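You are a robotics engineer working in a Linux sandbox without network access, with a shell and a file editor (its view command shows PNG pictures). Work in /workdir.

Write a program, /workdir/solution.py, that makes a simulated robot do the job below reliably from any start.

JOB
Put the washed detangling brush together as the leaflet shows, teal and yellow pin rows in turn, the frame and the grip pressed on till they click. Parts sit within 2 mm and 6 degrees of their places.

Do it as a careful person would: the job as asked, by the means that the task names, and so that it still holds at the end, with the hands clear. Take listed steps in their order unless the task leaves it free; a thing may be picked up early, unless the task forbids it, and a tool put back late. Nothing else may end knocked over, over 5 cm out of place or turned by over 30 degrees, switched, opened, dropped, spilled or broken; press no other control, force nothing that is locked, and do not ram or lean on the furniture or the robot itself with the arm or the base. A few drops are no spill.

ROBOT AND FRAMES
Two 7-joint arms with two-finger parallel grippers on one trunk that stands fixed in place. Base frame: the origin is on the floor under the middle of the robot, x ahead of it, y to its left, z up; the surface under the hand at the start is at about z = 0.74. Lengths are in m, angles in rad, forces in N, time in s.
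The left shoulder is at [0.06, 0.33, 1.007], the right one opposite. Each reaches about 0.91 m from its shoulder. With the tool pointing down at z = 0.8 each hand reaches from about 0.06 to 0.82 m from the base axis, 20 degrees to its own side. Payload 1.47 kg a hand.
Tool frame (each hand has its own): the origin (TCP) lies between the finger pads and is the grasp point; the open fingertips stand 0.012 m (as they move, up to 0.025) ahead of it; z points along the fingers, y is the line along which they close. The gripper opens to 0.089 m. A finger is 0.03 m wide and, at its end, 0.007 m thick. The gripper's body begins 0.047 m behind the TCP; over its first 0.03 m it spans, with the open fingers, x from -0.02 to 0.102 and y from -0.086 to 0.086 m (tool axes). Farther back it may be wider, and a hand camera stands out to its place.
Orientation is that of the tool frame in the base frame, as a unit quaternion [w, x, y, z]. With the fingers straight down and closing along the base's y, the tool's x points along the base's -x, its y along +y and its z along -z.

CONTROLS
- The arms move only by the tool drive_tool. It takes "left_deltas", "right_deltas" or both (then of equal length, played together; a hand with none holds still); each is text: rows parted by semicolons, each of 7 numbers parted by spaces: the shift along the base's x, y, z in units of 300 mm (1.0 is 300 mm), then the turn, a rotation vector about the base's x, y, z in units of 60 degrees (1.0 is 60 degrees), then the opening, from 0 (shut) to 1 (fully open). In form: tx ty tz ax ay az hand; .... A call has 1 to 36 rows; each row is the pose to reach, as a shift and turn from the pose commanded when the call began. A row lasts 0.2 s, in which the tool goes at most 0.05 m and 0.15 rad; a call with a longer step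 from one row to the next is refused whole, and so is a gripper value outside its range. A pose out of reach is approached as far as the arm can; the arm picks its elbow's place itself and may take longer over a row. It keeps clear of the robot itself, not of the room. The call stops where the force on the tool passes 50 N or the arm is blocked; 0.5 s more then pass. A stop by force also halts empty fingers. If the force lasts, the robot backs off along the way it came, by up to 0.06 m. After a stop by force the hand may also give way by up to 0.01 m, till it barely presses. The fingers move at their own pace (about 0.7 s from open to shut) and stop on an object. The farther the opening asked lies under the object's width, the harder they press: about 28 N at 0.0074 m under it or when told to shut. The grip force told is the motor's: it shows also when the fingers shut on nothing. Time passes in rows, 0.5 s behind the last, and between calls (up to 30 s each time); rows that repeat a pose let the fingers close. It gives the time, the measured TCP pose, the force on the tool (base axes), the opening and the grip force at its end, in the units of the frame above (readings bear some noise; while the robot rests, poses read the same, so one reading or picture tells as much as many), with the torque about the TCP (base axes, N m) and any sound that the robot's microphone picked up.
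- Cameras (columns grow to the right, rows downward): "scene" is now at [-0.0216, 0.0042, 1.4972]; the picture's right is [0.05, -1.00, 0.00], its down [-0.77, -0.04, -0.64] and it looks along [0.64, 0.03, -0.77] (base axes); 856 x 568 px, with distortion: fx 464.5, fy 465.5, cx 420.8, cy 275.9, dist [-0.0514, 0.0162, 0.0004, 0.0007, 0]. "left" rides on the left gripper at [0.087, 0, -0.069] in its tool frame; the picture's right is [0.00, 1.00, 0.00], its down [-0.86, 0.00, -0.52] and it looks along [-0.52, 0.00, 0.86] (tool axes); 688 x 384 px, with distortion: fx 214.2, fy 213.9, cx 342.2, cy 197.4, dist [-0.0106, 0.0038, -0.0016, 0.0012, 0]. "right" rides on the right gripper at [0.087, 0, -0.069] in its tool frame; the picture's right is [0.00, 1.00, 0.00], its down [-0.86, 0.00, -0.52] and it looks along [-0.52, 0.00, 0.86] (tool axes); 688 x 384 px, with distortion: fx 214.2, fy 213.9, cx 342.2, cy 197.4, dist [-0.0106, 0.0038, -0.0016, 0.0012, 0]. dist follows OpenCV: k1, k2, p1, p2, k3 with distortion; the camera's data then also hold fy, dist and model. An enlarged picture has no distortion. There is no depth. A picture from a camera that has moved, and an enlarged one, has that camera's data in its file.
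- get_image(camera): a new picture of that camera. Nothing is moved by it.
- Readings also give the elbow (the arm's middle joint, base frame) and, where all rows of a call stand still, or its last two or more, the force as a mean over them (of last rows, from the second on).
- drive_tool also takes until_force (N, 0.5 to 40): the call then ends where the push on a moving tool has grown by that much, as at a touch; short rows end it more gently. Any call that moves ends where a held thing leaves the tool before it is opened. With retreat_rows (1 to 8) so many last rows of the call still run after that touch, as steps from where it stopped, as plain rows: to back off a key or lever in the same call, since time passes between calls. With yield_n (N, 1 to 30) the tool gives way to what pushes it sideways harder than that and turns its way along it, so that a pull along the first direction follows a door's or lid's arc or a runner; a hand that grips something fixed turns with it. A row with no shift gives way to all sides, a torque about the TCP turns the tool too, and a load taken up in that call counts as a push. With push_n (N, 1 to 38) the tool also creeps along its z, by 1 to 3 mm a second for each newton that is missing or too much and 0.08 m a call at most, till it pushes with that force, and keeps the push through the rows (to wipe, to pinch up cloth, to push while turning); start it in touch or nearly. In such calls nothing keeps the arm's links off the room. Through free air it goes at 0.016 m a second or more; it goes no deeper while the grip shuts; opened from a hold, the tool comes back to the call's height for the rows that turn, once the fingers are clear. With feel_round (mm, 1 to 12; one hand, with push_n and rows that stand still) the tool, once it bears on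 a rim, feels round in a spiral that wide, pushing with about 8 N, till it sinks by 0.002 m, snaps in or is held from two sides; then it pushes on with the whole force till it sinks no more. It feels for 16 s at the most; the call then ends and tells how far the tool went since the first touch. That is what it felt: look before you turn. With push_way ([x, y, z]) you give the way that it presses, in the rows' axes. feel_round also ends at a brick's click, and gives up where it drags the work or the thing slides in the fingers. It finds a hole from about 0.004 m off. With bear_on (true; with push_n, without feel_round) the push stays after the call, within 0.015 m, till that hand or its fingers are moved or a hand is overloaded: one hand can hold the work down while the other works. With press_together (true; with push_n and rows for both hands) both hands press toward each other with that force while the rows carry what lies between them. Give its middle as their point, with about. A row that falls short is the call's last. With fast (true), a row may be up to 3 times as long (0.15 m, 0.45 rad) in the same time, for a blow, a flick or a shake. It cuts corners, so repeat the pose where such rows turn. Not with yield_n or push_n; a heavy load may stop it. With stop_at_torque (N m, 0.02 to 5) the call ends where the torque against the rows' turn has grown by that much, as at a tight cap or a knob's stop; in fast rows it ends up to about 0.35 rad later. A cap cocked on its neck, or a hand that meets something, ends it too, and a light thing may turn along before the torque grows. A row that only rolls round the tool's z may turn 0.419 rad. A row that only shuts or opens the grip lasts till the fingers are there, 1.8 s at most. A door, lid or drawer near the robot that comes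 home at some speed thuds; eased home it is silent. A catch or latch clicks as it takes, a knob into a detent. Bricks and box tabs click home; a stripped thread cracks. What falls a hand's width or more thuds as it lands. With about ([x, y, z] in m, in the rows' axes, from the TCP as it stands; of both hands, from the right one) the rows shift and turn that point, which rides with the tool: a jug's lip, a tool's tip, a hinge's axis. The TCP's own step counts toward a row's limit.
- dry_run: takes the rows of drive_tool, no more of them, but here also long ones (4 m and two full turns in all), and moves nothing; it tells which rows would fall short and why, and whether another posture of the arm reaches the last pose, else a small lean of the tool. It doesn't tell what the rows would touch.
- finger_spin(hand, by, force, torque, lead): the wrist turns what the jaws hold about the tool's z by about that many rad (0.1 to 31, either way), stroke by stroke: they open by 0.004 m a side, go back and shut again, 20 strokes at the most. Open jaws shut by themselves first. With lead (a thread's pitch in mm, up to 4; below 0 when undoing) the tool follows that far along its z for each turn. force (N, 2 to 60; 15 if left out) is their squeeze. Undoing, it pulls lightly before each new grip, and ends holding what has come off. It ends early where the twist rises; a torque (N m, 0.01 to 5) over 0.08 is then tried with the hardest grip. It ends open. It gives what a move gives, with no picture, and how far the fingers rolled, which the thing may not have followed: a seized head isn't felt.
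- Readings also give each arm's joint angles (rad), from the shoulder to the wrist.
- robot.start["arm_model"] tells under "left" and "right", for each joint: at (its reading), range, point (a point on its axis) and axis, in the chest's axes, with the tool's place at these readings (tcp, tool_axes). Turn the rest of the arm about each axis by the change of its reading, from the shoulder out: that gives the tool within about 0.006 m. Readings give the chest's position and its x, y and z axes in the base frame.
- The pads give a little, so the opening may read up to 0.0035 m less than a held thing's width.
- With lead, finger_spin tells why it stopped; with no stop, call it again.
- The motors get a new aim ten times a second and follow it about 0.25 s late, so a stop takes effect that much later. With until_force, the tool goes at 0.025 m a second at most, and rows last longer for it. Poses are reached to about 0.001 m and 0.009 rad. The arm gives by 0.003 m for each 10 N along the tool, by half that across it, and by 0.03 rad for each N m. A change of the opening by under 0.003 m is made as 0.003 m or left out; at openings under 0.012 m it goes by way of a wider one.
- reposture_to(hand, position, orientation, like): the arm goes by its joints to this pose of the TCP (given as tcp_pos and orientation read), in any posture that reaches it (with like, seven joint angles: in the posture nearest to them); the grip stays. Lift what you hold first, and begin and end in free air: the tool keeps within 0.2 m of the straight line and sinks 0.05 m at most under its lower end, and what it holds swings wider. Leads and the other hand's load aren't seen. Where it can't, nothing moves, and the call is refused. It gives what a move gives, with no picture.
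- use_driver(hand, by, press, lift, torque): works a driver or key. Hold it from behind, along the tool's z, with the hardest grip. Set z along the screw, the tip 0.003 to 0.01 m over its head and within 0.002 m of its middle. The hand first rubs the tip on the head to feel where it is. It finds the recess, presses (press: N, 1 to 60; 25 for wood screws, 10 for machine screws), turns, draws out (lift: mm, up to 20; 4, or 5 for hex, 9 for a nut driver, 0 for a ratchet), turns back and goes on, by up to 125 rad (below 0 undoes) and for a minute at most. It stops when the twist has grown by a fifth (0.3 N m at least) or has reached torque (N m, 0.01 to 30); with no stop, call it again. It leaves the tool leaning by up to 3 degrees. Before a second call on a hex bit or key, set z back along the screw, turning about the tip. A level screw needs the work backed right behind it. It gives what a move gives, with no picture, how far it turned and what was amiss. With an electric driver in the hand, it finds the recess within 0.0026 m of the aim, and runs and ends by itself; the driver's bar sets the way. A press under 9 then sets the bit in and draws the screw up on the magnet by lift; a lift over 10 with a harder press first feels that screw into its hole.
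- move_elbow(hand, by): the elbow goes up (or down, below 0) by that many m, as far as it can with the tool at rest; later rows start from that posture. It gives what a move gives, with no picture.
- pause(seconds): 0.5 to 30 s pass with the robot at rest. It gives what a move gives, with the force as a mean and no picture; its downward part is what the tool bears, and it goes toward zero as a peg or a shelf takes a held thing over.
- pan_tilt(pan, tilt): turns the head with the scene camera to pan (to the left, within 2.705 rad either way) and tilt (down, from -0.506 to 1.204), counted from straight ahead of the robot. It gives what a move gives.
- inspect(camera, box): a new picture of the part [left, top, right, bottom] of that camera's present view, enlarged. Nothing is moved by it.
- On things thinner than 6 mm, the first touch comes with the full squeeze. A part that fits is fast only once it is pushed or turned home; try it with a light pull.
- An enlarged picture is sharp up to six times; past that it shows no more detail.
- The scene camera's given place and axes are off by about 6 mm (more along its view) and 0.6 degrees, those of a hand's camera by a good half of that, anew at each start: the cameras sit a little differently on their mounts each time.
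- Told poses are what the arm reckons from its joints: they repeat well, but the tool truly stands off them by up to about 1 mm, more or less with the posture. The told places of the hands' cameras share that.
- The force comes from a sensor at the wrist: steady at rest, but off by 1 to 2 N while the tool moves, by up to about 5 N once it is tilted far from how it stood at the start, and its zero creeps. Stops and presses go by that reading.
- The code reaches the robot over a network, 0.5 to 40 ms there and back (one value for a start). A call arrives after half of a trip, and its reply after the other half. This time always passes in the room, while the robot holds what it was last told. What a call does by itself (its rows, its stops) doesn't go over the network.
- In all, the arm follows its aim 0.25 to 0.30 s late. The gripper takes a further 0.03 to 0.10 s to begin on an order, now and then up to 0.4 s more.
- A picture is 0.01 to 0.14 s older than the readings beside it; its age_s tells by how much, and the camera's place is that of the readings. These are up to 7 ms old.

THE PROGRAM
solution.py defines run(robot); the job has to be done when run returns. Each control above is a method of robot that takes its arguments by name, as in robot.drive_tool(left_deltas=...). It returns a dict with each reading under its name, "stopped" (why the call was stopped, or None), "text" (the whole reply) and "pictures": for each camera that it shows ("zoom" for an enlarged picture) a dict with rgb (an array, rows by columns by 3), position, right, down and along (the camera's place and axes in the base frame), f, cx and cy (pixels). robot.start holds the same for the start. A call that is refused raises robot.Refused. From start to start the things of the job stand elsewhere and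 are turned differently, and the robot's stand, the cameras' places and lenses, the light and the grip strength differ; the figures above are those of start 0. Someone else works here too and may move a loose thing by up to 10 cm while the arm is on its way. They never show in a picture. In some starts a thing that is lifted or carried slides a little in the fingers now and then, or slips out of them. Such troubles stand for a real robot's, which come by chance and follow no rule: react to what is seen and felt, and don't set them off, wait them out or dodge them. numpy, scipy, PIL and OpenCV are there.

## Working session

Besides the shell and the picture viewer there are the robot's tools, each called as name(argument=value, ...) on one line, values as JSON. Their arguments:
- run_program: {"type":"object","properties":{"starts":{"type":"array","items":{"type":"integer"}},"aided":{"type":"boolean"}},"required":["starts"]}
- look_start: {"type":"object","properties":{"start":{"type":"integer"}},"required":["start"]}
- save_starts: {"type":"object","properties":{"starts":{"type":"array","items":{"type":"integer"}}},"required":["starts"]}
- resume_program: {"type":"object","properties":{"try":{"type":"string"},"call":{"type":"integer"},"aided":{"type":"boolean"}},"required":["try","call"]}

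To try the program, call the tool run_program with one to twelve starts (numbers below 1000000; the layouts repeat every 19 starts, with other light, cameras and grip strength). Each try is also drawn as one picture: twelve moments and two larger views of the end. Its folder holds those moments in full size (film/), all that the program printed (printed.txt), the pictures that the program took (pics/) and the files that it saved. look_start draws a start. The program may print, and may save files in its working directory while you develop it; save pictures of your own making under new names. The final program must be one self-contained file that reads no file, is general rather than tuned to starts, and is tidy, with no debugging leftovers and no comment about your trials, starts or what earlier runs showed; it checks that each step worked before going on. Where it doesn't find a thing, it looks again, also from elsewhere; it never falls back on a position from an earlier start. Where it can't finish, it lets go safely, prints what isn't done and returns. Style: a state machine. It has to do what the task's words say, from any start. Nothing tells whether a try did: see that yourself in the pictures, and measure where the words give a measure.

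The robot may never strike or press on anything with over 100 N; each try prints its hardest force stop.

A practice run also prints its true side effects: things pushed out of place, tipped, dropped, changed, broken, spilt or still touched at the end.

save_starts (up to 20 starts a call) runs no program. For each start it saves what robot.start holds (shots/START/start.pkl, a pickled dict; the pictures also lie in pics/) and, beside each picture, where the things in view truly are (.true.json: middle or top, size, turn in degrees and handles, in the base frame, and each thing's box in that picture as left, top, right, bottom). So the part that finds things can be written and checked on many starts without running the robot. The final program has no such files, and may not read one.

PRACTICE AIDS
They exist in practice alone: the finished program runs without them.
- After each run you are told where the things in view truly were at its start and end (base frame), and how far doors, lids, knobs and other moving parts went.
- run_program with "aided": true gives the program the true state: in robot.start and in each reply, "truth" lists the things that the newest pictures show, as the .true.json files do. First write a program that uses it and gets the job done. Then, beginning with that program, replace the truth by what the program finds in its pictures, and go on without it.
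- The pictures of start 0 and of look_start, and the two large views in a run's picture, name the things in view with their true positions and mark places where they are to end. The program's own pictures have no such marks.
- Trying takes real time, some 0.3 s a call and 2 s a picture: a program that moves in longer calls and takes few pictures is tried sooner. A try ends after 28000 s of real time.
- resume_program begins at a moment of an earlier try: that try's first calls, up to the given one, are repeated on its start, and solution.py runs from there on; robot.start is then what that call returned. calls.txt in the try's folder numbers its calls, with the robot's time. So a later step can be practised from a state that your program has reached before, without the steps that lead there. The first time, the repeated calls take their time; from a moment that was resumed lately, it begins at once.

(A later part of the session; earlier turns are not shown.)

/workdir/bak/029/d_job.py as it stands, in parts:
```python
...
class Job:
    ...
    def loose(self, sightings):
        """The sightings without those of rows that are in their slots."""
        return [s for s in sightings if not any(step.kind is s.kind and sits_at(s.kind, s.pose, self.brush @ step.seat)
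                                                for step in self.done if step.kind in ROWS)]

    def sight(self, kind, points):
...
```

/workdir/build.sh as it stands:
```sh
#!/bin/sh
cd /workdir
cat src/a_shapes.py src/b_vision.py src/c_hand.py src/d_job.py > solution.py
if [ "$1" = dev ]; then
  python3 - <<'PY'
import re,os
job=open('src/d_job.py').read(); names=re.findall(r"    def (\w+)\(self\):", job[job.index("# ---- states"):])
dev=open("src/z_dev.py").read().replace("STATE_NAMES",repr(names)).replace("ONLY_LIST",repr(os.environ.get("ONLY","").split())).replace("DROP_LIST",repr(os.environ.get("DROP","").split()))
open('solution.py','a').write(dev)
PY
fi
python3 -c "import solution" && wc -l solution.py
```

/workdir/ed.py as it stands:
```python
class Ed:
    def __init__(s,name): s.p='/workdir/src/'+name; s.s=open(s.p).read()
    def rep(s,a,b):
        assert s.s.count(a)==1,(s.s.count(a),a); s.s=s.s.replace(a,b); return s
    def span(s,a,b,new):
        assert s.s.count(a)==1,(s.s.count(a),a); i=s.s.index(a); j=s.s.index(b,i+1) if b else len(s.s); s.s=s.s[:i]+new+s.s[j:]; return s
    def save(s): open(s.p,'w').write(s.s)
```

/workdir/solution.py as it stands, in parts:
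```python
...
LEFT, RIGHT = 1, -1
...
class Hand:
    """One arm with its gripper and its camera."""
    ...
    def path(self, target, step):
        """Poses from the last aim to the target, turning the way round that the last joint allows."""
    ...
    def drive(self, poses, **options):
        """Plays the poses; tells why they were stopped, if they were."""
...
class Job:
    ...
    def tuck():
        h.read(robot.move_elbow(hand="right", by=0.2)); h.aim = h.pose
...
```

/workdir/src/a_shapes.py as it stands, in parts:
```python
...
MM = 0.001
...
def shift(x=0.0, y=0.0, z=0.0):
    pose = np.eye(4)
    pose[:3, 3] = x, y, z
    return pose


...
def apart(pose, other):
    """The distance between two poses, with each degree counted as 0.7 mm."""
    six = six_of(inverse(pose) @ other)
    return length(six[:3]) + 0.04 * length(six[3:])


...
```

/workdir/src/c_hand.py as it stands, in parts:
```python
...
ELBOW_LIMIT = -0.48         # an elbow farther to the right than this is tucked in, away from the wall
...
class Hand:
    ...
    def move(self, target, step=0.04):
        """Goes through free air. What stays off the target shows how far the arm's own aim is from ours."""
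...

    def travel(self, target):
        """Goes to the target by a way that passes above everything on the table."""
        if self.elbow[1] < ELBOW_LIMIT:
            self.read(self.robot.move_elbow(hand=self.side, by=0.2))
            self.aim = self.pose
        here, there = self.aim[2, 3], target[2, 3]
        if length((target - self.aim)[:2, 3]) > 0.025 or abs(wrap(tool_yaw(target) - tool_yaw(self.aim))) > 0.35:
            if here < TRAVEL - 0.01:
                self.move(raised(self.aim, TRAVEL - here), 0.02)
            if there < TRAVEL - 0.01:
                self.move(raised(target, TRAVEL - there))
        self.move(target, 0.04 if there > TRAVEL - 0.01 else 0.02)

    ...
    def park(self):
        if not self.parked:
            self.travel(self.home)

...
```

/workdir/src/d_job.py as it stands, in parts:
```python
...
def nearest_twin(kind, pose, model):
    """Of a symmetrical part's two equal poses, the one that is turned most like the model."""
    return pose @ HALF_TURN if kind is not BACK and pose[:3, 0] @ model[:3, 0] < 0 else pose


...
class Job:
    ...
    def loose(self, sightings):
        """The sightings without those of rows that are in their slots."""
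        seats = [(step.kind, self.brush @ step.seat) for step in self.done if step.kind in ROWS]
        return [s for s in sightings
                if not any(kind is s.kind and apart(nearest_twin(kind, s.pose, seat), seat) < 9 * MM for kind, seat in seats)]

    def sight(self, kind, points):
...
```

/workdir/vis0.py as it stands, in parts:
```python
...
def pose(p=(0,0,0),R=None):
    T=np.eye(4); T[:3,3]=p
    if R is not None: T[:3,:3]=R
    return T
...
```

```bash
cd /workdir && sed -n 300,600p src/d_job.py
```

```text
        """Where the held part belongs, turned the way that suits the arm."""
        seat = levelled(self.brush @ self.step.seat)
        seat[2, 3] = TABLE + self.step.seat[2, 3]
        return min((seat, seat @ HALF_TURN), key=lambda s: abs(self.hand.twist(self.grasp.tool(s))))

    def reach_over(self, top):
        """Brings the fingertips just above this step's part, whose top is given; returns the tool's pose in touch."""
        hand = self.hand
        hand.opening = 0.046 if self.kind is FRAME else 0.0
        tools = [raised(pose, tip_reach(hand.opening)) @ DOWN for pose in (top, top @ HALF_TURN)]
        tool = min(tools, key=lambda tool: abs(hand.twist(tool)))
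        hand.travel(raised(tool, 0.04))
        hand.move(raised(tool, 6 * MM), 0.008)
        return tool

    def put_aside(self):
        """Sets the held part down on bare table; one that lies on its side, the way round that suits a hand-over."""
        hand, kind, grasp = self.hand, self.kind, self.grasp
        if kind is BACK:
            self.part = self.site
        else:
            place = self.spare_place(hand.sign, [kind.middle(self.part)])
            options = [kind.resting(grasp.laid, yaw * DEG, place, TABLE) for yaw in (0, 90, 180, 270)]
            self.part = min(options, key=lambda p: 6 * p[1, 2] * hand.sign + abs(p[1, 0]) + hand.strain(grasp.tool(p))
                            + abs(hand.twist(grasp.tool(p))) / 2)
        tool = grasp.tool(self.part)
        hand.travel(raised(tool, 0.06))
        if not hand.feel(raised(tool, 0.012), 4, 4 * MM):
            hand.feel(raised(tool, -8 * MM), 4)

    def release(self, by=0.02):
        """Opens the fingers by so much and draws them back."""
        self.hand.set_opening(min(self.hand.gap + by, OPEN))
        self.grasp = None
        self.hand.move(self.hand.aim @ shift(z=-0.025), 0.008)

    def look_again(self, place):
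        """The state that seeks this step's part anew, beginning at a place."""
        self.leads[self.kind], self.spares[self.kind] = [place], []
        return self.retry(self.find)

    # ---- states

    def find(self):
        kind = self.kind
        if self.step.placed:
            return self.check
        self.obstacles = np.empty((0, 3))
        if self.spares[kind]:
            self.part, self.exact = self.spares[kind].pop(0), False
            return self.pick
        sightings = self.search(kind)
        if not sightings:
            return None
        self.part = sightings[0].pose
        if self.exact or (self.step.tries > 0 and kind is not BACK):
            self.obstacles = clutter(sightings[0].views, kind, self.part, self.known(kind))
        return self.pick

    def find_brush(self):
        self.leads[BACK] = [BACK.middle(self.brush)]
        sightings = self.search(BACK)
        if not sightings:
            return None
        pose, view = sightings[0].pose, sightings[0].views[0]
        self.brush = view.moved_along_sight(pose[:3, 3], TABLE - pose[2, 3]) @ pose
        return self.retry(self.carry if self.grasp else self.find)

    def pick(self):
        kind = self.kind
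        if kind is not BACK and sits_at(kind, self.part, self.brush @ self.step.seat):
            self.step.placed = True
            return self.press
        hand, grasp = self.choose_grasp()
        self.use(hand)
        met = grasp.in_the_way(self.part, self.surroundings(), 2.5 * MM)
        if len(met) > 8 and kind not in ROWS:
            self.way = -0.02 * np.sign(met.mean()) * unit(grasp.tool(self.part)[:2, 1])
            return self.nudge
        hand.opening = OPEN
        hand.travel(grasp.tool(self.part) @ shift(z=-HOVER))
        self.leads[kind] = [kind.middle(self.part)]
        if not self.exact:
            sightings = self.sight(kind, kind.corners(self.part, 0.012))
            if not sightings:
                return self.retry(self.find)
            self.part, self.spares[kind] = sightings[0].pose, [s.pose for s in sightings[1:] if s.good]
            hand, grasp = self.choose_grasp()
            if hand.error(grasp.tool(self.part) @ shift(z=-HOVER)) > NEAR:
                return self.retry(self.pick)
        hand.opening = grasp.opening
        if not self.descend(grasp.tool(self.part) @ shift(z=-min(self.clearing(grasp), HOVER)), 5 * MM):
            return self.retry(self.pick)
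        view = hand.look(kind.corners(self.part, 0.008))
        slack = Slack(0.3, 1, 1, 0.3) if self.exact else Slack(1.5, 2, 2, 1.5)
        sighting = measure(view, kind, self.part, slack, self.assembly())
        if not sighting.likely or length(kind.middle(sighting.pose) - kind.middle(self.part)) > 3 * MM:
            return self.look_again(kind.middle(self.part))
        self.part = sighting.pose
        if kind is BACK:
            lowest = kind.corners(self.part)[:, 2].min()
            self.part = view.moved_along_sight(self.part[:3, 3], TABLE - lowest) @ self.part
        tool = grasp.tool(self.part)
        if not self.descend(tool, 1.5 * MM):
            return self.retry(self.pick)
        hand.set_opening(0.0)
        self.grasp = grasp
        grasp.held = inverse(hand.pose) @ self.part
        if not self.holds():
            self.step.misses.append(tool)
            return self.let_go
        hand.move(raised(hand.aim, 0.02), 0.005)
        return self.carry

    def nudge(self):
        """Slides a part by its top, away from what keeps a finger off its side."""
        hand, kind = self.hand, self.kind
        middle, top = kind.middle(self.part), kind.corners(self.part)[:, 2].max()
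        tool = self.reach_over(shift(*middle[:2], top) @ turn(z=heading(self.part)))
        if hand.feel(raised(tool, -0.02), 4):
            hand.drive([hand.aim] * 3 + hand.path(shift(*self.way) @ hand.aim, 2 * MM), push_n=5)
            hand.aim = hand.pose
        hand.move(raised(hand.aim, 0.02), 0.008)
        return self.look_again(middle + [*self.way, 0])

    def carry(self):
        if not self.holds():
            return self.let_go
        if self.kind is not BACK and self.grasp.upright:
            return self.align
        return self.hand_over if self.grasp.passable else self.lay_down

    def lay_down(self):
        self.put_aside()
        if not self.holds():
            return self.let_go
        self.release()
        self.step.misses = []
        return self.calibrate if self.kind is BACK else self.look_again(self.kind.middle(self.part))

    def let_go(self):
        self.release(5 * MM)
        return self.look_again(np.r_[self.hand.pose[:2, 3], BOARD])

    def calibrate(self):
        for hand in (self.hand, self.other_hand):
            self.use(hand)
            hand.set_opening(OPEN)
            self.brush = hand.calibrate(self.part)
            if self.brush is None:
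                return self.look_again(BACK.middle(self.part))
        return self.next_step

    def hand_over(self):
        giver, taker, kind = self.hand, self.other_hand, self.kind
        tool = turn(x=-giver.sign * np.pi / 4) @ turn(z=-giver.sign * np.pi / 2) @ DOWN
        tool = shift(*np.r_[self.spare_place(LEFT), TABLE + 0.09] - kind.middle(tool @ self.grasp.held)) @ tool
        giver.travel(tool)
        if not self.holds():
            return self.let_go

        def taking(pose):
            options = [Grasp(kind, nearest_rest(pose, -tool[:3, 0]), yaw) for yaw in (0, np.pi)]
            return min(options, key=lambda g: abs(taker.twist(g.tool(pose))))

        part = giver.pose @ self.grasp.held
        grasp = taking(part)
        taker.set_opening(grasp.width + 0.04)
        taker.travel(grasp.tool(part) @ shift(z=-0.08))
        taker.move(grasp.tool(part) @ shift(z=-0.035), 0.015)
        view = taker.look(kind.corners(part, 0.012))
        slack = Slack(1.5, 3, 8, 1.5, tool[:3, 1])
        sighting = best_of(measure(view, kind, kind.rolled(part, roll), slack, [giver.fingers()])
                           for roll in ((0, 90, 180, 270) if kind is GRIP else (0,)))
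        if not sighting.good:
            raise Trouble("the part is not seen in the other hand")
        grasp = taking(sighting.pose)
        target = grasp.tool(sighting.pose)
        taker.opening = grasp.width + 0.012
        taker.move(target @ shift(z=-grasp.bite - 4 * MM), 0.01)
        if taker.feel(target, 5):
            raise Trouble("the fingers meet something")
        taker.set_opening(0.0)
        if not grasp.fills(taker.gap):
            raise Trouble("the other hand has not got the part")
        grasp.held = inverse(taker.pose) @ sighting.pose
        self.hand, self.grasp = taker, grasp
        giver.set_opening(min(giver.gap + 0.014, OPEN))
        giver.move(giver.aim @ shift(z=-0.065), 0.012)
        giver.park()
        return self.carry

    def align(self):
        hand, kind, grasp = self.hand, self.kind, self.grasp
        held = grasp.held
        hand.travel(grasp.tool(raised(self.seat(), 0.06)))
        for height in (0.038, kind.depth + 5 * MM):
            seat = self.seat()
            if not self.holds() or hand.feel(grasp.tool(raised(seat, height)), 7, 5 * MM):
                return self.withdraw
            part = hand.pose @ held
            base = self.step.base.corners(self.brush) if kind is not GRIP else kind.corners(seat, 0.02)
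            view = hand.look(np.vstack([kind.corners(part, 0.006), base]))
            still, slid = (measure(view, kind, part, Slack(0.7, across, about, 0.7, hand.pose[:3, 1]), self.assembly())
                           for across, about in ((0.5, 0.7), (3, 6)))
            rise = (kind.middle(slid.pose) - kind.middle(still.pose))[2]
            sighting = slid if slid.score > still.score + 0.08 and rise < 1.5 * MM else still
            if not sighting.likely:
                return self.lay_down
            grasp.held = inverse(hand.pose) @ sighting.pose
            if not self.measure_brush(view, self.step.base, self.in_hand()):
                return self.find_brush
        return self.insert

    def insert(self):
        hand, kind, grasp, seat = self.hand, self.kind, self.grasp, self.seat()
        hand.move(grasp.tool(raised(seat, kind.depth + 2 * MM)), 0.005)
        end = grasp.tool(seat)
        if kind is YELLOW_ROW:
            end[2, 3] = seat[2, 3] + TEAL_ROW.height - FINGER_STEP + tip_reach(hand.gap)
        hand.clicked = False
        hand.feel(raised(end, -2 * MM), 8)
        self.step.loose &= not hand.clicked
        if hand.pose[2, 3] - end[2, 3] > (1.5 * MM if kind is YELLOW_ROW else kind.depth - 1.4 * MM):
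            return self.withdraw
        self.step.placed = True
        self.release(4 * MM if kind in ROWS else 0.012)
        return self.check

    def withdraw(self):
        """Lifts a part that has met something, to aim anew or to take it afresh. A row's slot may be taken."""
        if not self.holds():
            return self.let_go
        self.hand.move(raised(self.hand.aim, 0.012), 0.005)
        if self.step.tries % 2 == 0:
            return self.retry(self.align)
        self.step.placed = self.kind in ROWS
        return self.lay_down

    def check(self):
        """Looks whether the part sits in its place and, with a row, whether the earlier rows still do."""
        hand, kind, step = self.hand, self.kind, self.step
        doubtful = [step] + [earlier for earlier in self.done if earlier.kind in ROWS and kind in ROWS]
        box = BACK.corners(self.brush, 6 * MM) if kind in (FRAME, GRIP) else apply(self.brush, HEAD)
        found = False
        for yaw in (180, 90, 270):
            hand.opening = OPEN
            hand.travel(hand.viewing(box.mean(0), 0.17, yaw * DEG))
            view = hand.look(box)
            if self.measure_brush(view, BACK, [(kind.shape, self.brush @ step.seat)]):
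                found, doubtful = True, [each for each in doubtful if not self.is_seated(view, each)]
            if not doubtful:
                return self.press
        if not found:
            return self.find_brush
        if step not in doubtful:
            self.done.append(self.todo.pop(0))
        self.todo[:0] = [each for each in doubtful if each is not step]
        self.done = [each for each in self.done if each not in doubtful]
        self.step.placed = False
        return self.look_again(self.kind.middle(self.brush @ self.step.seat))

    def press(self):
        """Presses a part that has to click, harder each time."""
        hand, kind, step = self.hand, self.kind, self.step
        if not step.loose or step.pushes == len(PUSHES):
            return self.next_step
        tool = self.reach_over(self.brush @ step.seat @ shift(z=kind.height))
        force, step.pushes, hand.clicked = PUSHES[step.pushes], step.pushes + 1, False
        hand.drive(hand.path(raised(tool, -0.029), 1 * MM), **{"until_force": force} if force else {})
        step.loose = not hand.clicked
        hand.move(raised(hand.aim, 0.025), 0.008)
        return self.check

    def next_step(self):
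        self.done.append(self.todo.pop(0))
        return self.find if self.todo else None

    def recover(self):
        """Draws the hands back after a move that went wrong."""
        hand, other = self.hand, self.other_hand
        if not other.parked:
            other.set_opening(min(max(other.opening, other.gap + 0.012), OPEN))
            other.drive(other.path(other.aim @ shift(z=-0.06), 0.012))
            other.park()
        if self.grasp and not self.holds():
            return self.let_go
        hand.drive(hand.path(raised(hand.aim, 0.03), 0.01))
        if self.grasp:
            return self.carry if self.step.tries % 3 else self.lay_down
        return self.find


def run(robot):
    Job(robot).run()
```

```bash
cd /workdir && cat src/z_dev.py | sed -n 1,170p; ls runs | tail -12; grep -n "ELBOW" runs/031_start61/log.txt | head
```

```text
# ================================================================ DEV ONLY
ONLY = ONLY_LIST
DROP = DROP_LIST
CAP = 1700 if DROP else 1100
import pickle, os, time, functools, traceback
_log = open("log.txt", "w") if os.path.basename(os.getcwd())[:3].isdigit() else open("/tmp/log.txt", "w")
np.set_printoptions(precision=1, suppress=True, linewidth=250)
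_G = dict(n=0, view=None, fits=[], truth=None, job=None, t=0, depth=0)
_NAMES = {"brush back": "brush back", "slotted pad": "slotted pad", "teal pin row": "long pin row", "yellow pin row": "short pin row", "frame": "grey frame", "handle grip": "handle grip"}
_KINDS = [BACK, PAD, TEAL_ROW, YELLOW_ROW, FRAME, GRIP]
def say(*a):
    print(*a, file=_log, flush=True)
def _flush():
    v = _G["view"]
    if v is None: return
    im = np.clip(v.image[..., ::-1] * 1.4, 0, 255).astype(np.uint8).copy()
    cs, _ = cv2.findContours(v.paint(v.fingers).astype(np.uint8), cv2.RETR_LIST, cv2.CHAIN_APPROX_SIMPLE)
    cv2.drawContours(im, cs, -1, (255, 100, 0), 1)
    for s, others in _G["fits"]:
        P = s.kind.shape.points[v.edge_points(s.kind.shape, s.pose, others)]
        for u in v.pixels(apply(s.pose, P)): cv2.circle(im, tuple(int(a) for a in np.clip(u, -999, 999) * 16), 8, (0, 0, 255) if s.good else (255, 0, 255), -1, cv2.LINE_AA, 4)
    cv2.putText(im, "%d %s" % (v.n, v.label), (4, 16), 0, 0.55, (255, 255, 255), 1, cv2.LINE_AA)
    os.makedirs("ov", exist_ok=True); cv2.imwrite("ov/%03d.jpg" % v.n, im)
    pickle.dump(dict(picture=v.picture, correction=inverse(v.told) @ v.pose, fingers=v.finger_args, calls=v.calls, truth=v.truth, label=v.label), open("ov/%03d.pkl" % v.n, "wb"))
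    _G["view"], _G["fits"] = None, []
def _pack(x):
    if isinstance(x, Kind): return ("KIND", _KINDS.index(x))
    if isinstance(x, Shape):
        k = [k for k in _KINDS if k.shape is x]
        return ("SHAPE", _KINDS.index(k[0])) if k else ("FINGERS", x.gap)
    if isinstance(x, Slack): return ("SLACK", x.along, x.across, x.about, x.off, x.axis)
    if isinstance(x, (list, tuple)): return [_pack(i) for i in x]
    return x
_fs = fingers_shape
def fingers_shape(gap):
    s = _fs(gap); s.gap = gap; return s
_vi = View.__init__
def _view_init(self, picture, correction=np.eye(4), fingers=()):
    _flush(); _vi(self, picture, correction, fingers)
    _G["n"] += 1; self.n, self.picture, self.calls, self.truth, self.label = _G["n"], picture, [], _G["truth"], _G.get("label", "")
    self.finger_args = _pack(list(fingers)); _G["view"] = self
View.__init__ = _view_init
def _desc(s):
    text = "%s %s y%.1f l%.1f s%.2f c%.2f" % (s.kind.name, s.kind.middle(s.pose) * 1e3, heading(s.pose) / DEG, lean(s.pose) / DEG, s.support, s.cover)
    T = [t for t in _G["truth"] or [] if t["name"] == _NAMES[s.kind.name]]
    if T:
        d = s.kind.middle(s.pose) - [t["centre"] for t in T]; i = length(d, axis=1).argmin(); text += " err %s tilt %s" % (d[i] * 1e3, T[i]["tilt"])
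    return text + ("" if s.good else " BAD")
def _wrap_vision(name, others_at):
    f = globals()[name]
    def g(views, *a, **k):
        _G["depth"] += 1
        try: r = f(views, *a, **k)
        finally: _G["depth"] -= 1
        view = np.atleast_1d(views)[-1]
        if not _G["depth"]:
            view.calls.append((name, _pack(a), k)); others = a[others_at] if len(a) > others_at else ()
            for s in (r if isinstance(r, list) else [r]):
                say("      v%d %s %s" % (view.n, name, _desc(s)))
                if view is _G["view"]: _G["fits"].append((s, others))
            if r == []: say("      v%d %s %s: none" % (view.n, name, a[0].name))
        return r
    globals()[name] = g
_wrap_vision("fit", 3); _wrap_vision("measure", 3); _wrap_vision("detect", 2); _wrap_vision("examine", 2)
_feel = Hand.feel
def _feel2(self, target, force, *a, **k):
    r = _feel(self, target, force, *a, **k)
    say("      feel %s %gN -> %s short %s gap %.1f" % (self.side, force, r, (self.pose - target)[:3, 3] * 1e3, self.gap * 1e3)); return r
Hand.feel = _feel2
_cal = Hand.calibrate
def _cal2(self, back):
    r = _cal(self, back); c = six_of(self.correction)
    say("      calib", self.side, c[:3] * 1e3, (c[3:] / DEG).round(2).tolist(), None if r is None else (r[:3, 3] * 1e3, round(heading(r) / DEG, 2)), "res %.2f" % _G.get("res", -1)); return r
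Hand.calibrate = _cal2
_lsq = least_squares
def least_squares(*a, **k):
    r = _lsq(*a, **k); _G["res"] = np.abs(r.fun).max(); return r
def _links(start, d, side):
    m = start["arm_model"][side]; T = np.eye(4); out = []
    for p, a, q0, q in zip(m["point"], m["axis"], m["at"], d[side + "_joint angles"]):
        out.append(apply(T, p)); T = T @ shift(*p) @ turn(*np.multiply(a, q - q0)) @ shift(*-np.array(p))
    P = np.array(out) + [0, 0, 1.007]
    return np.vstack([P[2:], [P[4] - 0.3425 * _axis_pose(start, d, side)[:3, 2]]])
def _axis_pose(start, d, side):
    m = start["arm_model"][side]; T = np.eye(4)
    for p, a, q0, q in list(zip(m["point"], m["axis"], m["at"], d[side + "_joint angles"]))[:4]:
        T = T @ shift(*p) @ turn(*np.multiply(a, q - q0)) @ shift(*-np.array(p))
    R = np.eye(4); R[:3, 2] = T[:3, :3] @ m["axis"][4]; return R
class _Robot:
    def __init__(self, robot): self._r = robot; self.start = robot.start; self.Refused = robot.Refused; self.count = 0
    def __getattr__(self, name):
        def call(**k):
            self.count += 1; _G["call"] = self.count
            d = getattr(self._r, name)(**k)
            if d.get("pictures"): _G["truth"] = d.get("truth")
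            _G["t"] = d.get("t", _G["t"])
            if "right_joint angles" in d:
                y = _links(self.start, d, "right")[:, 1].min(); _G["y"] = y
                if y < _G.get("ymin", (0,))[0]: _G["ymin"] = (round(float(y), 3), self.count, _G.get("label", "")[:16])
            extra = [l for l in d["text"].split("\n") if not l.startswith(("left_", "right_", "chest", "head", "t:", "left joints", "right joints")) and "changed by as much" not in l and not l.startswith(("stops so far", "hardest press"))]
            if extra and name not in ("inspect", "get_image"): say("      >>", " | ".join(extra)[:300])
            return d
        return call
def _wrap_state(name):
    f = getattr(Job, name)
    def g(self):
        h = self.hand; _G["label"] = "%s %s" % (name, self.step.words if self.todo else "")
        say("%5.0f c%d %s [%s] try %s %s gap %.1f" % (_G["t"], _G.get("call", 0), name.upper(), self.step.words if self.todo else "", self.step.tries if self.todo else "", h.side, h.gap * 1e3))
        if _G["t"] > CAP and name not in ("let_go",): say("      !! time cap"); return None
        try: return f(self)
        except Exception as e:
            say("      !!", type(e).__name__, e)
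            if not isinstance(e, Trouble): traceback.print_exc(file=_log); _log.flush()
            raise
    g.__name__ = name; setattr(Job, name, g)
for _name in STATE_NAMES:
    _wrap_state(_name)
_choose = Job.choose_grasp
def _choose2(self):
    hand, g = _choose(self); t = g.tool(self.part)
    say("      grasp %s %s w%.0f room %.1f pitch %.0f held %s awk %.1f way %d hold %.1f" % (hand.side, "upright" if g.upright else "passable" if g.passable else "other", g.width * 1e3, g.room * 1e3, g.pitch / DEG, g.held[:3, 3] * 1e3, self.awkwardness(hand, t), len(g.in_the_way(self.part, self.surroundings())), g.hold * 1e3))
    return hand, g
Job.choose_grasp = _choose2
if DROP:
    _align = Job.align
    def _align2(self):
        step, hand = self.step, self.hand
        rng = _G.setdefault("rng", np.random.default_rng(abs(hash(os.getcwd())) % 2 ** 32))
        if step.kind.name.split()[-1] in DROP and step.tries < 3 and not getattr(step, "dropped", 0) and self.holds():
            step.dropped = 1; u = rng.random(); target = self.grasp.tool(raised(self.seat(), 0.038))
            top = raised(target, max(0, TRAVEL - target[2, 3]))
            if u < 0.65:
                hand.move(raised(hand.aim, max(0.001, TRAVEL - hand.aim[2, 3]) * (1 if u > 0.1 else rng.random())), 0.02)
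                poses = hand.path(top, 0.04); k = int(rng.integers(0, max(1, len(poses) - 2))) if u > 0.1 else 0
                hand.drive(poses[:k]); poses = poses[k:k + 3] if u > 0.1 else [raised(hand.aim, 0.01)]
            else:
                hand.travel(shift(*rng.normal(0, 0.008, 2)) @ (top if u < 0.85 else target)); poses = [raised(hand.aim, -0.004)]
            say("      >> DROP u=%.2f at %s" % (u, hand.pose[:3, 3] * 1e3))
            hand.opening = min(hand.gap + 0.008, OPEN); hand.drive(poses); hand.set_opening(0.0)
            raise Trouble("dropped on purpose")
        return _align(self)
    Job.align = _align2
def _judge(job):
    T = _G["truth"] or []; B = [t for t in T if t["name"] == "brush back"]
    if not B: return
    back = shift(*B[0]["centre"]) @ turn(z=B[0]["yaw"] * DEG) @ shift(*-BACK.shape.middle); out = []
    for s in leaflet()[1:]:
        want = s.kind.middle(back @ s.seat); C = [t for t in T if t["name"] == _NAMES[s.kind.name]]
        if not C: out.append("%s unseen" % s.words); continue
        t = min(C, key=lambda t: length(t["centre"] - want)); d = (t["centre"] - want) * 1e3
        if length(d[:2]) > 2.2 or not -1.2 < d[2] < 0.7 or t["tilt"] > 4: out.append("%s off %s tilt %s" % (s.words, d, t["tilt"]))
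    say("JUDGE", out or "all in place")
def run(robot):
    t0 = time.process_time()
    try:
        job = _G["job"] = Job(_Robot(robot))
        if ONLY: job.todo = [s for s in job.todo if s.kind.name.split()[-1] in ONLY]
        job.run()
        _G["truth"] = job.robot.inspect(camera="scene", box=[200, 200, 650, 500]).get("truth"); _judge(job)
        say('END todo', [s.words for s in job.todo])
    finally:
        _flush(); say("ELBOW", _G.get("ymin")); say("cpu %.0f" % (time.process_time() - t0))
029_start46
029_start48
029_start49
030_start50
030_start51
030_start53
030_start56
031_start57
031_start59
031_start61
031_start65
032_start4
402:ELBOW (-0.616, 465, 'hand_over yellow')
```

```bash
cd /workdir && grep -h ELBOW runs/028*/log.txt runs/029*/log.txt runs/030*/log.txt runs/031*/log.txt | cut -c1-70; sed -n '/^ *45[89]\b/,/^ *468\b/p' runs/031_start61/calls.txt | cut -c1-260 | head -14; ls runs/031_start61
```

```text
ELBOW (-0.535, 3, 'find brush back ')
ELBOW (-0.432, 6, 'find brush back ')
ELBOW (-0.533, 4, 'find brush back ')
ELBOW (-0.519, 3, 'find brush back ')
ELBOW (-0.557, 3, 'find brush back ')
ELBOW (-0.431, 282, 'find frame press')
ELBOW (-0.432, 380, 'next_step grip p')
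ELBOW (-0.54, 3, 'find brush back ')
ELBOW (-0.455, 3, 'find brush back ')
ELBOW (-0.432, 273, 'find frame press')
ELBOW (-0.432, 199, 'find yellow pin ')
ELBOW (-0.456, 4, 'find brush back ')
ELBOW (-0.432, 38, 'calibrate brush ')
ELBOW (-0.431, 216, 'find grip presse')
ELBOW (-0.431, 214, 'hand_over grip p')
ELBOW (-0.431, 6, 'find brush back ')
ELBOW (-0.585, 494, 'hand_over teal p')
ELBOW (-0.538, 512, 'lay_down yellow ')
ELBOW (-0.616, 465, 'hand_over yellow')
ELBOW (-0.537, 695, 'find yellow pin ')
458 746.2 s drive_tool
459 746.2 s inspect
460 747.9 s drive_tool
461 750.0 s drive_tool
462 751.0 s drive_tool
463 752.0 s drive_tool
464 754.0 s drive_tool
465 758.4 s drive_tool
466 760.8 s drive_tool
467 762.4 s drive_tool
468 762.4 s inspect
calls.txt
film
film.png
log.txt
ov
pics
printed.txt
solution.py
```

```bash
cd /workdir && ./build.sh >/dev/null && cat >> solution.py <<'EOF'


def run(robot):
    hand = Hand(robot, RIGHT)
    hand.opening = hand.gap
    def show(tag, d):
        print(tag, np.round(hand.pose[:3, 3], 3), "elbow", hand.elbow, "q", d)
    show("start", robot.start["right_joint angles"])
    rd = hand.read
    def read(reply):
        rd(reply); show("  ", reply["right_joint angles"])
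    hand.read = read
    poses = hand.path(hand.home, 0.04)
    print(len(poses))
    while poses:
        hand.drive(poses[:4]); poses = poses[4:]
    hand.read(robot.move_elbow(hand="right", by=0.2))
EOF
```

```text
(no output)
```

resume_program(try="031_start61", call=464, aided=true)

```text
start 61: the program ran to its end; ended at 763 s after 7 calls; force stops 0; side effects: detangler row5 is still touched; picture: runs/033_start61/film.png
truly, at the start (base frame, m): brush back middle [0.539, 0.06, 0.748], turned -136.0 degrees; slotted pad middle [0.494, 0.428, 0.753], turned 124.0 degrees; long pin row middle [0.503, -0.123, 0.763], turned -89.0 degrees; short pin row middle [0.603, -0.122, 0.76], turned -89.0 degrees; long pin row middle [0.504, -0.178, 0.763], turned -89.0 degrees; short pin row middle [0.604, -0.177, 0.76], turned -89.0 degrees; long pin row middle [0.504, -0.233, 0.763], turned -89.0 degrees; short pin row middle [0.604, -0.232, 0.76], turned -89.0 degrees; long pin row middle [0.505, -0.288, 0.763], turned -89.0 degrees; grey frame middle [0.575, 0.315, 0.759], turned -106.0 degrees; handle grip middle [0.683, 0.379, 0.755], turned 138.0 degrees; parts board middle [0.594, -0.212, 0.747], turned -89.0 degrees; parts board middle [0.574, 0.347, 0.747], turned -106.0 degrees
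truly, at the end (base frame, m): brush back middle [0.391, 0.063, 0.748], turned 91.0 degrees; slotted pad middle [0.392, 0.01, 0.753], turned 90.0 degrees; long pin row middle [0.392, -0.029, 0.767], turned -89.0 degrees; short pin row middle [0.392, -0.017, 0.763], turned -89.0 degrees; long pin row middle [0.392, -0.004, 0.767], turned -90.0 degrees; short pin row middle [0.601, -0.174, 0.76], turned -88.0 degrees; long pin row middle [0.392, 0.022, 0.767], turned -90.0 degrees; short pin row middle [0.318, 0.311, 0.827], turned -90.0 degrees; long pin row middle [0.392, 0.048, 0.767], turned -89.0 degrees; grey frame middle [0.575, 0.315, 0.759], turned -106.0 degrees; handle grip middle [0.683, 0.379, 0.755], turned 138.0 degrees; parts board middle [0.574, 0.347, 0.747], turned -106.0 degrees; parts board middle [0.592, -0.21, 0.747], turned -88.0 degrees
start [0.318 0.239 0.878] elbow [0.2422, -0.252, 1.2291] q [0.197, 0.609, 0.909, 2.178, -0.188, -0.084, 2.613]
19
   [0.36  0.098 0.919] elbow [0.25, -0.3991, 1.2249] q [-0.607, 0.717, 1.494, 2.248, -0.302, 0.545, 2.229]
   [ 0.402 -0.043  0.96 ] elbow [0.218, -0.4709, 1.216] q [-0.976, 0.805, 1.721, 2.131, -0.375, 1.121, 1.85]
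   [ 0.446 -0.184  1.   ] elbow [0.188, -0.505, 1.211] q [-1.175, 0.848, 1.836, 1.963, -0.524, 1.541, 1.424]
   [ 0.489 -0.323  1.04 ] elbow [0.1582, -0.5339, 1.2001] q [-1.34, 0.916, 1.929, 1.824, -0.747, 1.766, 0.916]
   [ 0.521 -0.43   1.07 ] elbow [0.1421, -0.554, 1.1842] q [-1.424, 0.991, 1.969, 1.688, -0.922, 1.836, 0.468]
   [ 0.521 -0.43   1.07 ] elbow [0.0991, -0.3659, 1.2999] q [-2.012, 0.106, 1.864, 1.777, -0.106, 1.396, -0.133]
```

```bash
cd /workdir && python3 - <<'EOF'
s=open('solution.py').read()
s=s.replace("""    poses = hand.path(hand.home, 0.04)
""","""    r = robot.move_elbow(hand="right", by=0.2); hand.read(r); hand.aim = hand.pose; print(r["text"][:200])
    poses = hand.path(hand.home, 0.04)
""")
open('solution.py','w').write(s)
EOF
```

```text
(no output)
```

resume_program(try="031_start61", call=464, aided=true)

```text
start 61: the program ran to its end; ended at 765 s after 8 calls; force stops 0; side effects: detangler row5 is still touched; picture: runs/034_start61/film.png
truly, at the start (base frame, m): brush back middle [0.539, 0.06, 0.748], turned -136.0 degrees; slotted pad middle [0.494, 0.428, 0.753], turned 124.0 degrees; long pin row middle [0.503, -0.123, 0.763], turned -89.0 degrees; short pin row middle [0.603, -0.122, 0.76], turned -89.0 degrees; long pin row middle [0.504, -0.178, 0.763], turned -89.0 degrees; short pin row middle [0.604, -0.177, 0.76], turned -89.0 degrees; long pin row middle [0.504, -0.233, 0.763], turned -89.0 degrees; short pin row middle [0.604, -0.232, 0.76], turned -89.0 degrees; long pin row middle [0.505, -0.288, 0.763], turned -89.0 degrees; grey frame middle [0.575, 0.315, 0.759], turned -106.0 degrees; handle grip middle [0.683, 0.379, 0.755], turned 138.0 degrees; parts board middle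 [0.594, -0.212, 0.747], turned -89.0 degrees; parts board middle [0.574, 0.347, 0.747], turned -106.0 degrees
truly, at the end (base frame, m): brush back middle [0.391, 0.063, 0.748], turned 91.0 degrees; slotted pad middle [0.392, 0.01, 0.753], turned 90.0 degrees; long pin row middle [0.392, -0.029, 0.767], turned -89.0 degrees; short pin row middle [0.392, -0.017, 0.763], turned -89.0 degrees; long pin row middle [0.392, -0.004, 0.767], turned -90.0 degrees; short pin row middle [0.601, -0.174, 0.76], turned -88.0 degrees; long pin row middle [0.392, 0.022, 0.767], turned -90.0 degrees; short pin row middle [0.318, 0.311, 0.827], turned -90.0 degrees; long pin row middle [0.392, 0.048, 0.767], turned -89.0 degrees; grey frame middle [0.575, 0.315, 0.759], turned -106.0 degrees; handle grip middle [0.683, 0.379, 0.755], turned 138.0 degrees; parts board middle [0.574, 0.347, 0.747], turned -106.0 degrees; parts board middle [0.592, -0.21, 0.747], turned -88.0 degrees
start [0.318 0.239 0.878] elbow [0.2422, -0.252, 1.2291] q [0.197, 0.609, 0.909, 2.178, -0.188, -0.084, 2.613]
   [0.317 0.24  0.88 ] elbow [0.184, -0.2171, 1.2529] q [0.538, 0.452, 0.689, 2.042, 1.22, 0.075, 1.447]
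t: 756.1
left_tcp_pos: [0.3098, 0.3326, 0.8476]
left_orientation: [0.392, 0.92, 0.0, 0.003]
left_force: [-0.6, -1.2, 0.2]
left_ft_torque: [0.16, -0.09, 0.12]
left_finger_gap: 0.0045
left_grasp_force: 
19
   [0.361 0.098 0.919] elbow [0.125, -0.2819, 1.294] q [0.335, 0.103, 0.473, 2.201, 0.808, 0.716, 1.449]
   [ 0.404 -0.044  0.958] elbow [0.102, -0.306, 1.301] q [0.171, -0.016, 0.314, 2.119, 0.494, 1.171, 1.171]
   [ 0.447 -0.185  0.999] elbow [0.0952, -0.3189, 1.3021] q [0.054, -0.056, 0.183, 1.993, 0.22, 1.408, 0.756]
   [ 0.489 -0.325  1.039] elbow [0.0911, -0.329, 1.3032] q [-0.054, -0.075, 0.049, 1.897, 0.033, 1.431, 0.234]
   [ 0.521 -0.431  1.068] elbow [0.1039, -0.34, 1.3012] q [-0.147, -0.026, -0.068, 1.78, 0.002, 1.386, -0.215]
   [ 0.521 -0.431  1.068] elbow [0.1029, -0.34, 1.3011] q [-0.147, -0.028, -0.068, 1.782, 0.0, 1.384, -0.211]
```

```bash
cd /workdir && python3 - <<'EOF'
from ed import Ed
Ed('c_hand.py').rep('''    def travel(self, target):
        """Goes to the target by a way that passes above everything on the table."""
        if self.elbow[1] < ELBOW_LIMIT:
            self.read(self.robot.move_elbow(hand=self.side, by=0.2))
            self.aim = self.pose
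''','''    def tuck(self):
        """Brings the elbow up, and so in from the side."""
        self.read(self.robot.move_elbow(hand=self.side, by=0.2))
        self.aim = self.pose

    def travel(self, target):
        """Goes to the target by a way that passes above everything on the table."""
        if self.elbow[1] < ELBOW_LIMIT:
            self.tuck()
''').save()
Ed('d_job.py').rep('''        giver.move(giver.aim @ shift(z=-0.065), 0.012)
        giver.park()
''','''        giver.move(giver.aim @ shift(z=-0.065), 0.012)
        giver.tuck()
        giver.park()
''').rep('''        return [s for s in sightings
                if not any(kind is s.kind and apart(nearest_twin(kind, s.pose, seat), seat) < 9 * MM for kind, seat in seats)]
''','''        return [s for s in sightings if not any(
            kind is s.kind and apart(nearest_twin(kind, s.pose, seat), seat) < 9 * MM for kind, seat in seats)]
''').save()
EOF
awk 'length>120 {print FILENAME": "FNR}' src/[a-d]*.py; ./build.sh; python3 -m pyflakes solution.py 2>&1 | head; cat src/a_shapes.py
```

```text
1740 solution.py
python3.13: No module named pyflakes
"""Puts the detangling brush together as its leaflet shows.

The back is carried to a free place that both arms reach; then follow the pad,
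the teal rows, the yellow rows, the frame and the grip. Each part is measured by
fitting an edge model to hand-camera pictures: where it lies, in the fingers
above its place, and once more when it has been let go.
"""
from contextlib import suppress
from itertools import product

import cv2
import numpy as np
from scipy.optimize import least_squares
from scipy.spatial.transform import Rotation

MM = 0.001
DEG = np.pi / 180
TABLE = 0.74
BOARD = TABLE + 8 * MM
UP = np.array([0.0, 0.0, 1.0])
inverse = np.linalg.inv
length = np.linalg.norm


# ---------------------------------------------------------------- poses (4 x 4)

def unit(v):
    return v / np.maximum(length(v, axis=-1, keepdims=True), 1e-12)


def shift(x=0.0, y=0.0, z=0.0):
    pose = np.eye(4)
    pose[:3, 3] = x, y, z
    return pose


def turn(x=0.0, y=0.0, z=0.0):
    """The pose that turns by the given rotation vector."""
    pose = np.eye(4)
    pose[:3, :3] = cv2.Rodrigues(np.array([x, y, z], float))[0]
    return pose


def motion(six):
    return shift(*six[:3]) @ turn(*six[3:])


def six_of(pose):
    """Shift and rotation vector of a pose."""
    return np.r_[pose[:3, 3], Rotation.from_matrix(pose[:3, :3]).as_rotvec()]


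def apply(pose, points):
    return np.asarray(points) @ pose[:3, :3].T + pose[:3, 3]


def wrap(angle):
    return (angle + np.pi) % (2 * np.pi) - np.pi


def heading(pose):
    return np.arctan2(pose[1, 0], pose[0, 0])


def lean(pose):
    """The angle between a pose's z and the z of the frame it is given in."""
    return np.arccos(np.clip(pose[2, 2], -1, 1))


def apart(pose, other):
    """The distance between two poses, with each degree counted as 0.7 mm."""
    six = six_of(inverse(pose) @ other)
    return length(six[:3]) + 0.04 * length(six[3:])


def levelled(pose):
    return shift(*pose[:3, 3]) @ turn(z=heading(pose))


HALF_TURN = turn(z=np.pi)
DOWN = turn(y=np.pi)
ON_SIDE = turn(x=np.pi / 2)


# ---------------------------------------------------------------- shapes

def ring(size_x, size_y, z, radius=0.0, at=(0, 0), facets=4):
    """A (rounded) rectangle at height z, anticlockwise, in mm."""
    arc = np.arange(facets + 1) / facets if radius else [0]
    points = [(sx * (size_x / 2 - radius) + radius * np.cos(np.pi / 2 * (k + a)),
               sy * (size_y / 2 - radius) + radius * np.sin(np.pi / 2 * (k + a)), z)
              for k, (sx, sy) in enumerate([(1, 1), (-1, 1), (-1, -1), (1, -1)]) for a in arc]
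    return np.array(points) + [*at, 0]


def disc(diameter, z, x):
    a = np.arange(6) * np.pi / 3
    return np.c_[x + diameter / 2 * np.cos(a), diameter / 2 * np.sin(a), np.full(6, z)]


def spread_over(triangles, count):
    """So many points spread evenly over the triangles, and the normals there."""
    a, b, c = triangles.transpose(1, 0, 2)
    normals, k = np.cross(b - a, c - a), np.arange(count) + 0.5
    areas = np.cumsum(length(normals, axis=1))
    i = np.searchsorted(areas, k / count * areas[-1])
    out, side = np.sqrt(k * 0.7549 % 1)[:, None], (k * 0.5698 % 1)[:, None]
    return a[i] + out * (b - a)[i] + out * side * (c - b)[i], unit(normals)[i]


class Shape:
    """Points on a part's edges and on its skin, triangles that hide things, and convex lumps for its outline."""

    def __init__(self):
        self.edges, self.triangles, self.lumps = [], [], []

    def wall(self, rings, before=None, after=None, smooth=False):
        """The wall through the rings; before and after are the normals of the faces at its ends."""
        rings = [r * MM for r in rings]
        normals = []
        for a, b in zip(rings, rings[1:]):
            a2, b2 = np.roll(a, -1, 0), np.roll(b, -1, 0)
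            n = unit(np.cross(a2 - b, b2 - a))
            normals.append(n)
            self.triangles += [*np.stack([a, a2, b2], 1), *np.stack([a, b2, b], 1)]
            self.edges += [(*edge, smooth) for edge in zip(a, b, np.roll(n, 1, 0), n)]
        ends = [None if n is None else np.tile(n, (len(rings[0]), 1)) for n in (before, after)]
        for r, n1, n2 in zip(rings, [ends[0]] + normals, normals + [ends[1]]):
            if n1 is not None and n2 is not None:
                self.edges += [(*edge, False) for edge in zip(r, np.roll(r, -1, 0), n1, n2)]

    def face(self, outline):
        self.triangles += [outline[[0, i, i + 1]] * MM for i in range(1, len(outline) - 1)]

    def lump(self, rings, before=-UP, after=UP, hollow=False, smooth=False):
        self.wall(rings, before, after, smooth)
        self.lumps.append(np.vstack(rings) * MM)
        if not hollow:
            self.face(rings[0][::-1])
            self.face(rings[-1])

    def finish(self, spacing):
        self.triangles = np.array(self.triangles)
        a, b, n1, n2, smooth = map(np.array, zip(*self.edges))
        counts = np.floor(length(b - a, axis=1) / (spacing * MM) + 0.2).astype(int)
        i = np.repeat(np.arange(len(a)), counts)
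        along = np.concatenate([(np.arange(c) + 0.5) / c for c in counts if c])
        self.points = a[i] + (b - a)[i] * along[:, None]
        self.directions, self.normals = unit(b - a)[i], (n1[i], n2[i])
        self.sharp = ((n1 * n2).sum(1) < 0.85)[i] & ~smooth[i]
        self.skin, self.skin_normals = spread_over(self.triangles, 500)
        self.vertices = np.vstack(self.lumps)
        self.middle = (self.vertices.min(0) + self.vertices.max(0)) / 2
        self.size = np.ptp(self.vertices, axis=0)
        return self


SLOT_PITCH = 13
RECESS_X = 113.4


def back_shape():
    s = Shape()
    s.lump([ring(111, 59, 0, 8), ring(112, 60, 15, 8)], hollow=True)
    s.wall([ring(101.4, 51.4, 15), ring(99, 49, 13.8), ring(99, 49, 8)], UP, UP)
    handle = np.array([(56, -16, 0), (155, -11.5, 0), (163.4, -7, 0), (163.4, 7, 0), (155, 11.5, 0), (56, 16, 0)])
    s.lump([handle - np.sign(handle) * (0, 0.5, 0), handle + 14.9 * UP], hollow=True)
    at = (RECESS_X, 0)
    s.wall([ring(72.4, 16.4, 14.9, at=at), ring(70, 14, 13.7, at=at), ring(70, 14, 8, at=at)], UP)
    for k in (-1, 1):
        s.face(ring(102, 4.3, 15, at=(0, k * 27.85)))
        s.face(ring(5.3, 50, 15, at=(k * 53.35, 0)))
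        s.face(ring(100, 3.3, 14.9, at=(106, k * 9.85)))
    s.face(ring(21, 29, 14.9, at=(66.5, 0)))
    s.face(ring(10, 17, 14.9, at=(154.6, 0)))
    return s.finish(2.0)


def pad_shape():
    s = Shape()
    s.lump([ring(95.4, 45.4, 0), ring(98, 48, 1.3), ring(98, 48, 11)], hollow=True)
    for k in range(-3, 4):
        at = (k * SLOT_PITCH, 0)
        s.wall([ring(7.6, 44.7, 11, at=at), ring(5.6, 42.7, 10, at=at), ring(5.6, 42.7, 3, at=at)], UP)
    for k in range(8):
        s.face(ring(5.4, 48, 11, at=((k - 3.5) * SLOT_PITCH, 0)))
    for k in (-1, 1):
        s.face(ring(98, 1.65, 11, at=(0, k * 23.17)))
    return s.finish(2.0)


def row_shape(height):
    s = Shape()
    s.lump([ring(42, 5, 0), ring(42, 5, 8)])
    for at in ((-15.8, 0), (15.8, 0)):
        s.lump([ring(2.6, 4.5, 8, at=at), ring(2.6, 4.5, height - 1.7, at=at), ring(2.2, 2.5, height, at=at)], None)
    for x in 5.2 * np.arange(-2, 3):
        s.lump([disc(3.0, 8, x), disc(2.15, height - 3.2, x)], None, None, smooth=True)
        s.lump([disc(2.8, height - 3.1, x), disc(2.8, height - 0.7, x)], None, smooth=True)
    return s.finish(1.0)


def frame_shape():
    s = Shape()
    s.lump([ring(112, 60, 0, 8), ring(112, 60, 9, 8)], hollow=True)
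    s.wall([ring(92.4, 37.7, 9), ring(92.4, 37.7, 5)], UP, -UP)
    for k in (-1, 1):
        s.face(ring(98, 11.1, 9, at=(0, k * 24.4)))
        s.face(ring(9.8, 48, 9, at=(k * 51.1, 0)))
    return s.finish(2.0)


def grip_shape():
    s = Shape()
    s.lump([ring(69, 10.8, 0), ring(69, 13.5, 1.35), ring(69, 13.5, 8)], after=None)
    s.lump([ring(69, 13.5, 8, 3.6, facets=2), ring(69, 13.5, 13, 3.6, facets=2),
            ring(63.1, 7.6, 16, 2.8, facets=2)], before=None)
    return s.finish(1.0)


def tip_reach(gap):
    """How far the fingertips stand ahead of the TCP at an opening."""
    return np.sqrt(0.055 ** 2 - (gap / 2 - 0.009) ** 2) - 0.030


def fingers_shape(gap):
    """Both fingers with their links, in the tool frame; a narrow gap is too dark to see into."""
    s = Shape()
    tip, inner = tip_reach(gap) / MM, gap / 2 / MM
    for k in (-1, 1):
        for wide, near, far, top, end in ((31, 0, 8, 45, 0), (28, 6, 16, 50, 11), (28, 8, 34, 70, 34)):
            at = (0, k * (inner + (near + far) / 2))
            s.lump([ring(wide, far - near, tip - top, at=at), ring(wide, far - near, tip - end, at=at)])
    if gap < 0.01:
        s.lump([ring(28, 2 * inner + 2, tip - 45), ring(28, 2 * inner + 2, tip - 1)])
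    return s.finish(10.0)


class Kind:
    """A kind of part. Its frame lies in the middle of its underside, with x along its length.

    side: the hand that takes it if it can; bite: how far (mm) the fingers reach down its sides;
    depth: how far (mm) it sinks into its place; grasp_x: how far (mm) from its middle it is taken;
    repeats: the shifts (mm) that lay many of its edges on others of its edges.
    """

    def __init__(self, name, shape, colour, side, bite, depth=0.0, grasp_x=0.0, repeats=()):
        self.name, self.shape, self.colour, self.side = name, shape, colour, side
        self.repeats = np.multiply(repeats, MM)
        self.bite, self.depth, self.grasp_x = bite * MM, depth * MM, grasp_x * MM
        self.height = shape.size[2]

    def middle(self, pose):
        return apply(pose, self.shape.middle)

    def corners(self, pose, margin=0.0):
        signs = np.array([(x, y, z) for x in (-1, 1) for y in (-1, 1) for z in (-1, 1)])
        return apply(pose, self.shape.middle + signs * (self.shape.size / 2 + margin))

    def resting(self, attitude, yaw, xy, support):
        """The pose of this part lying on a level support, with its middle at xy."""
        pose = turn(z=yaw) @ attitude @ shift(*-self.shape.middle)
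        return shift(*xy, support - self.corners(pose)[:, 2].min()) @ pose

    def rolled(self, pose, degrees):
        """The pose turned about the part's length."""
        return pose @ shift(*self.shape.middle) @ turn(x=degrees * DEG) @ shift(*-self.shape.middle)


LEFT, RIGHT = 1, -1
BACK = Kind("brush back", back_shape(), "purple", LEFT, 10, grasp_x=-26, repeats=[(6, 0), (0, 5)])
PAD = Kind("slotted pad", pad_shape(), None, LEFT, 5.5, 7, repeats=[(SLOT_PITCH, 0)])
TEAL_ROW = Kind("teal pin row", row_shape(31), "teal", RIGHT, 12, 8, grasp_x=8)
YELLOW_ROW = Kind("yellow pin row", row_shape(24), "yellow", RIGHT, 7.8, 8, grasp_x=8)
FRAME = Kind("frame", frame_shape(), None, LEFT, 7, 4, repeats=[(9.8, 0), (0, 11.1)])
GRIP = Kind("handle grip", grip_shape(), "teal", LEFT, 8, 7)
ROWS = (TEAL_ROW, YELLOW_ROW)
SMALL = (*ROWS, GRIP)
```

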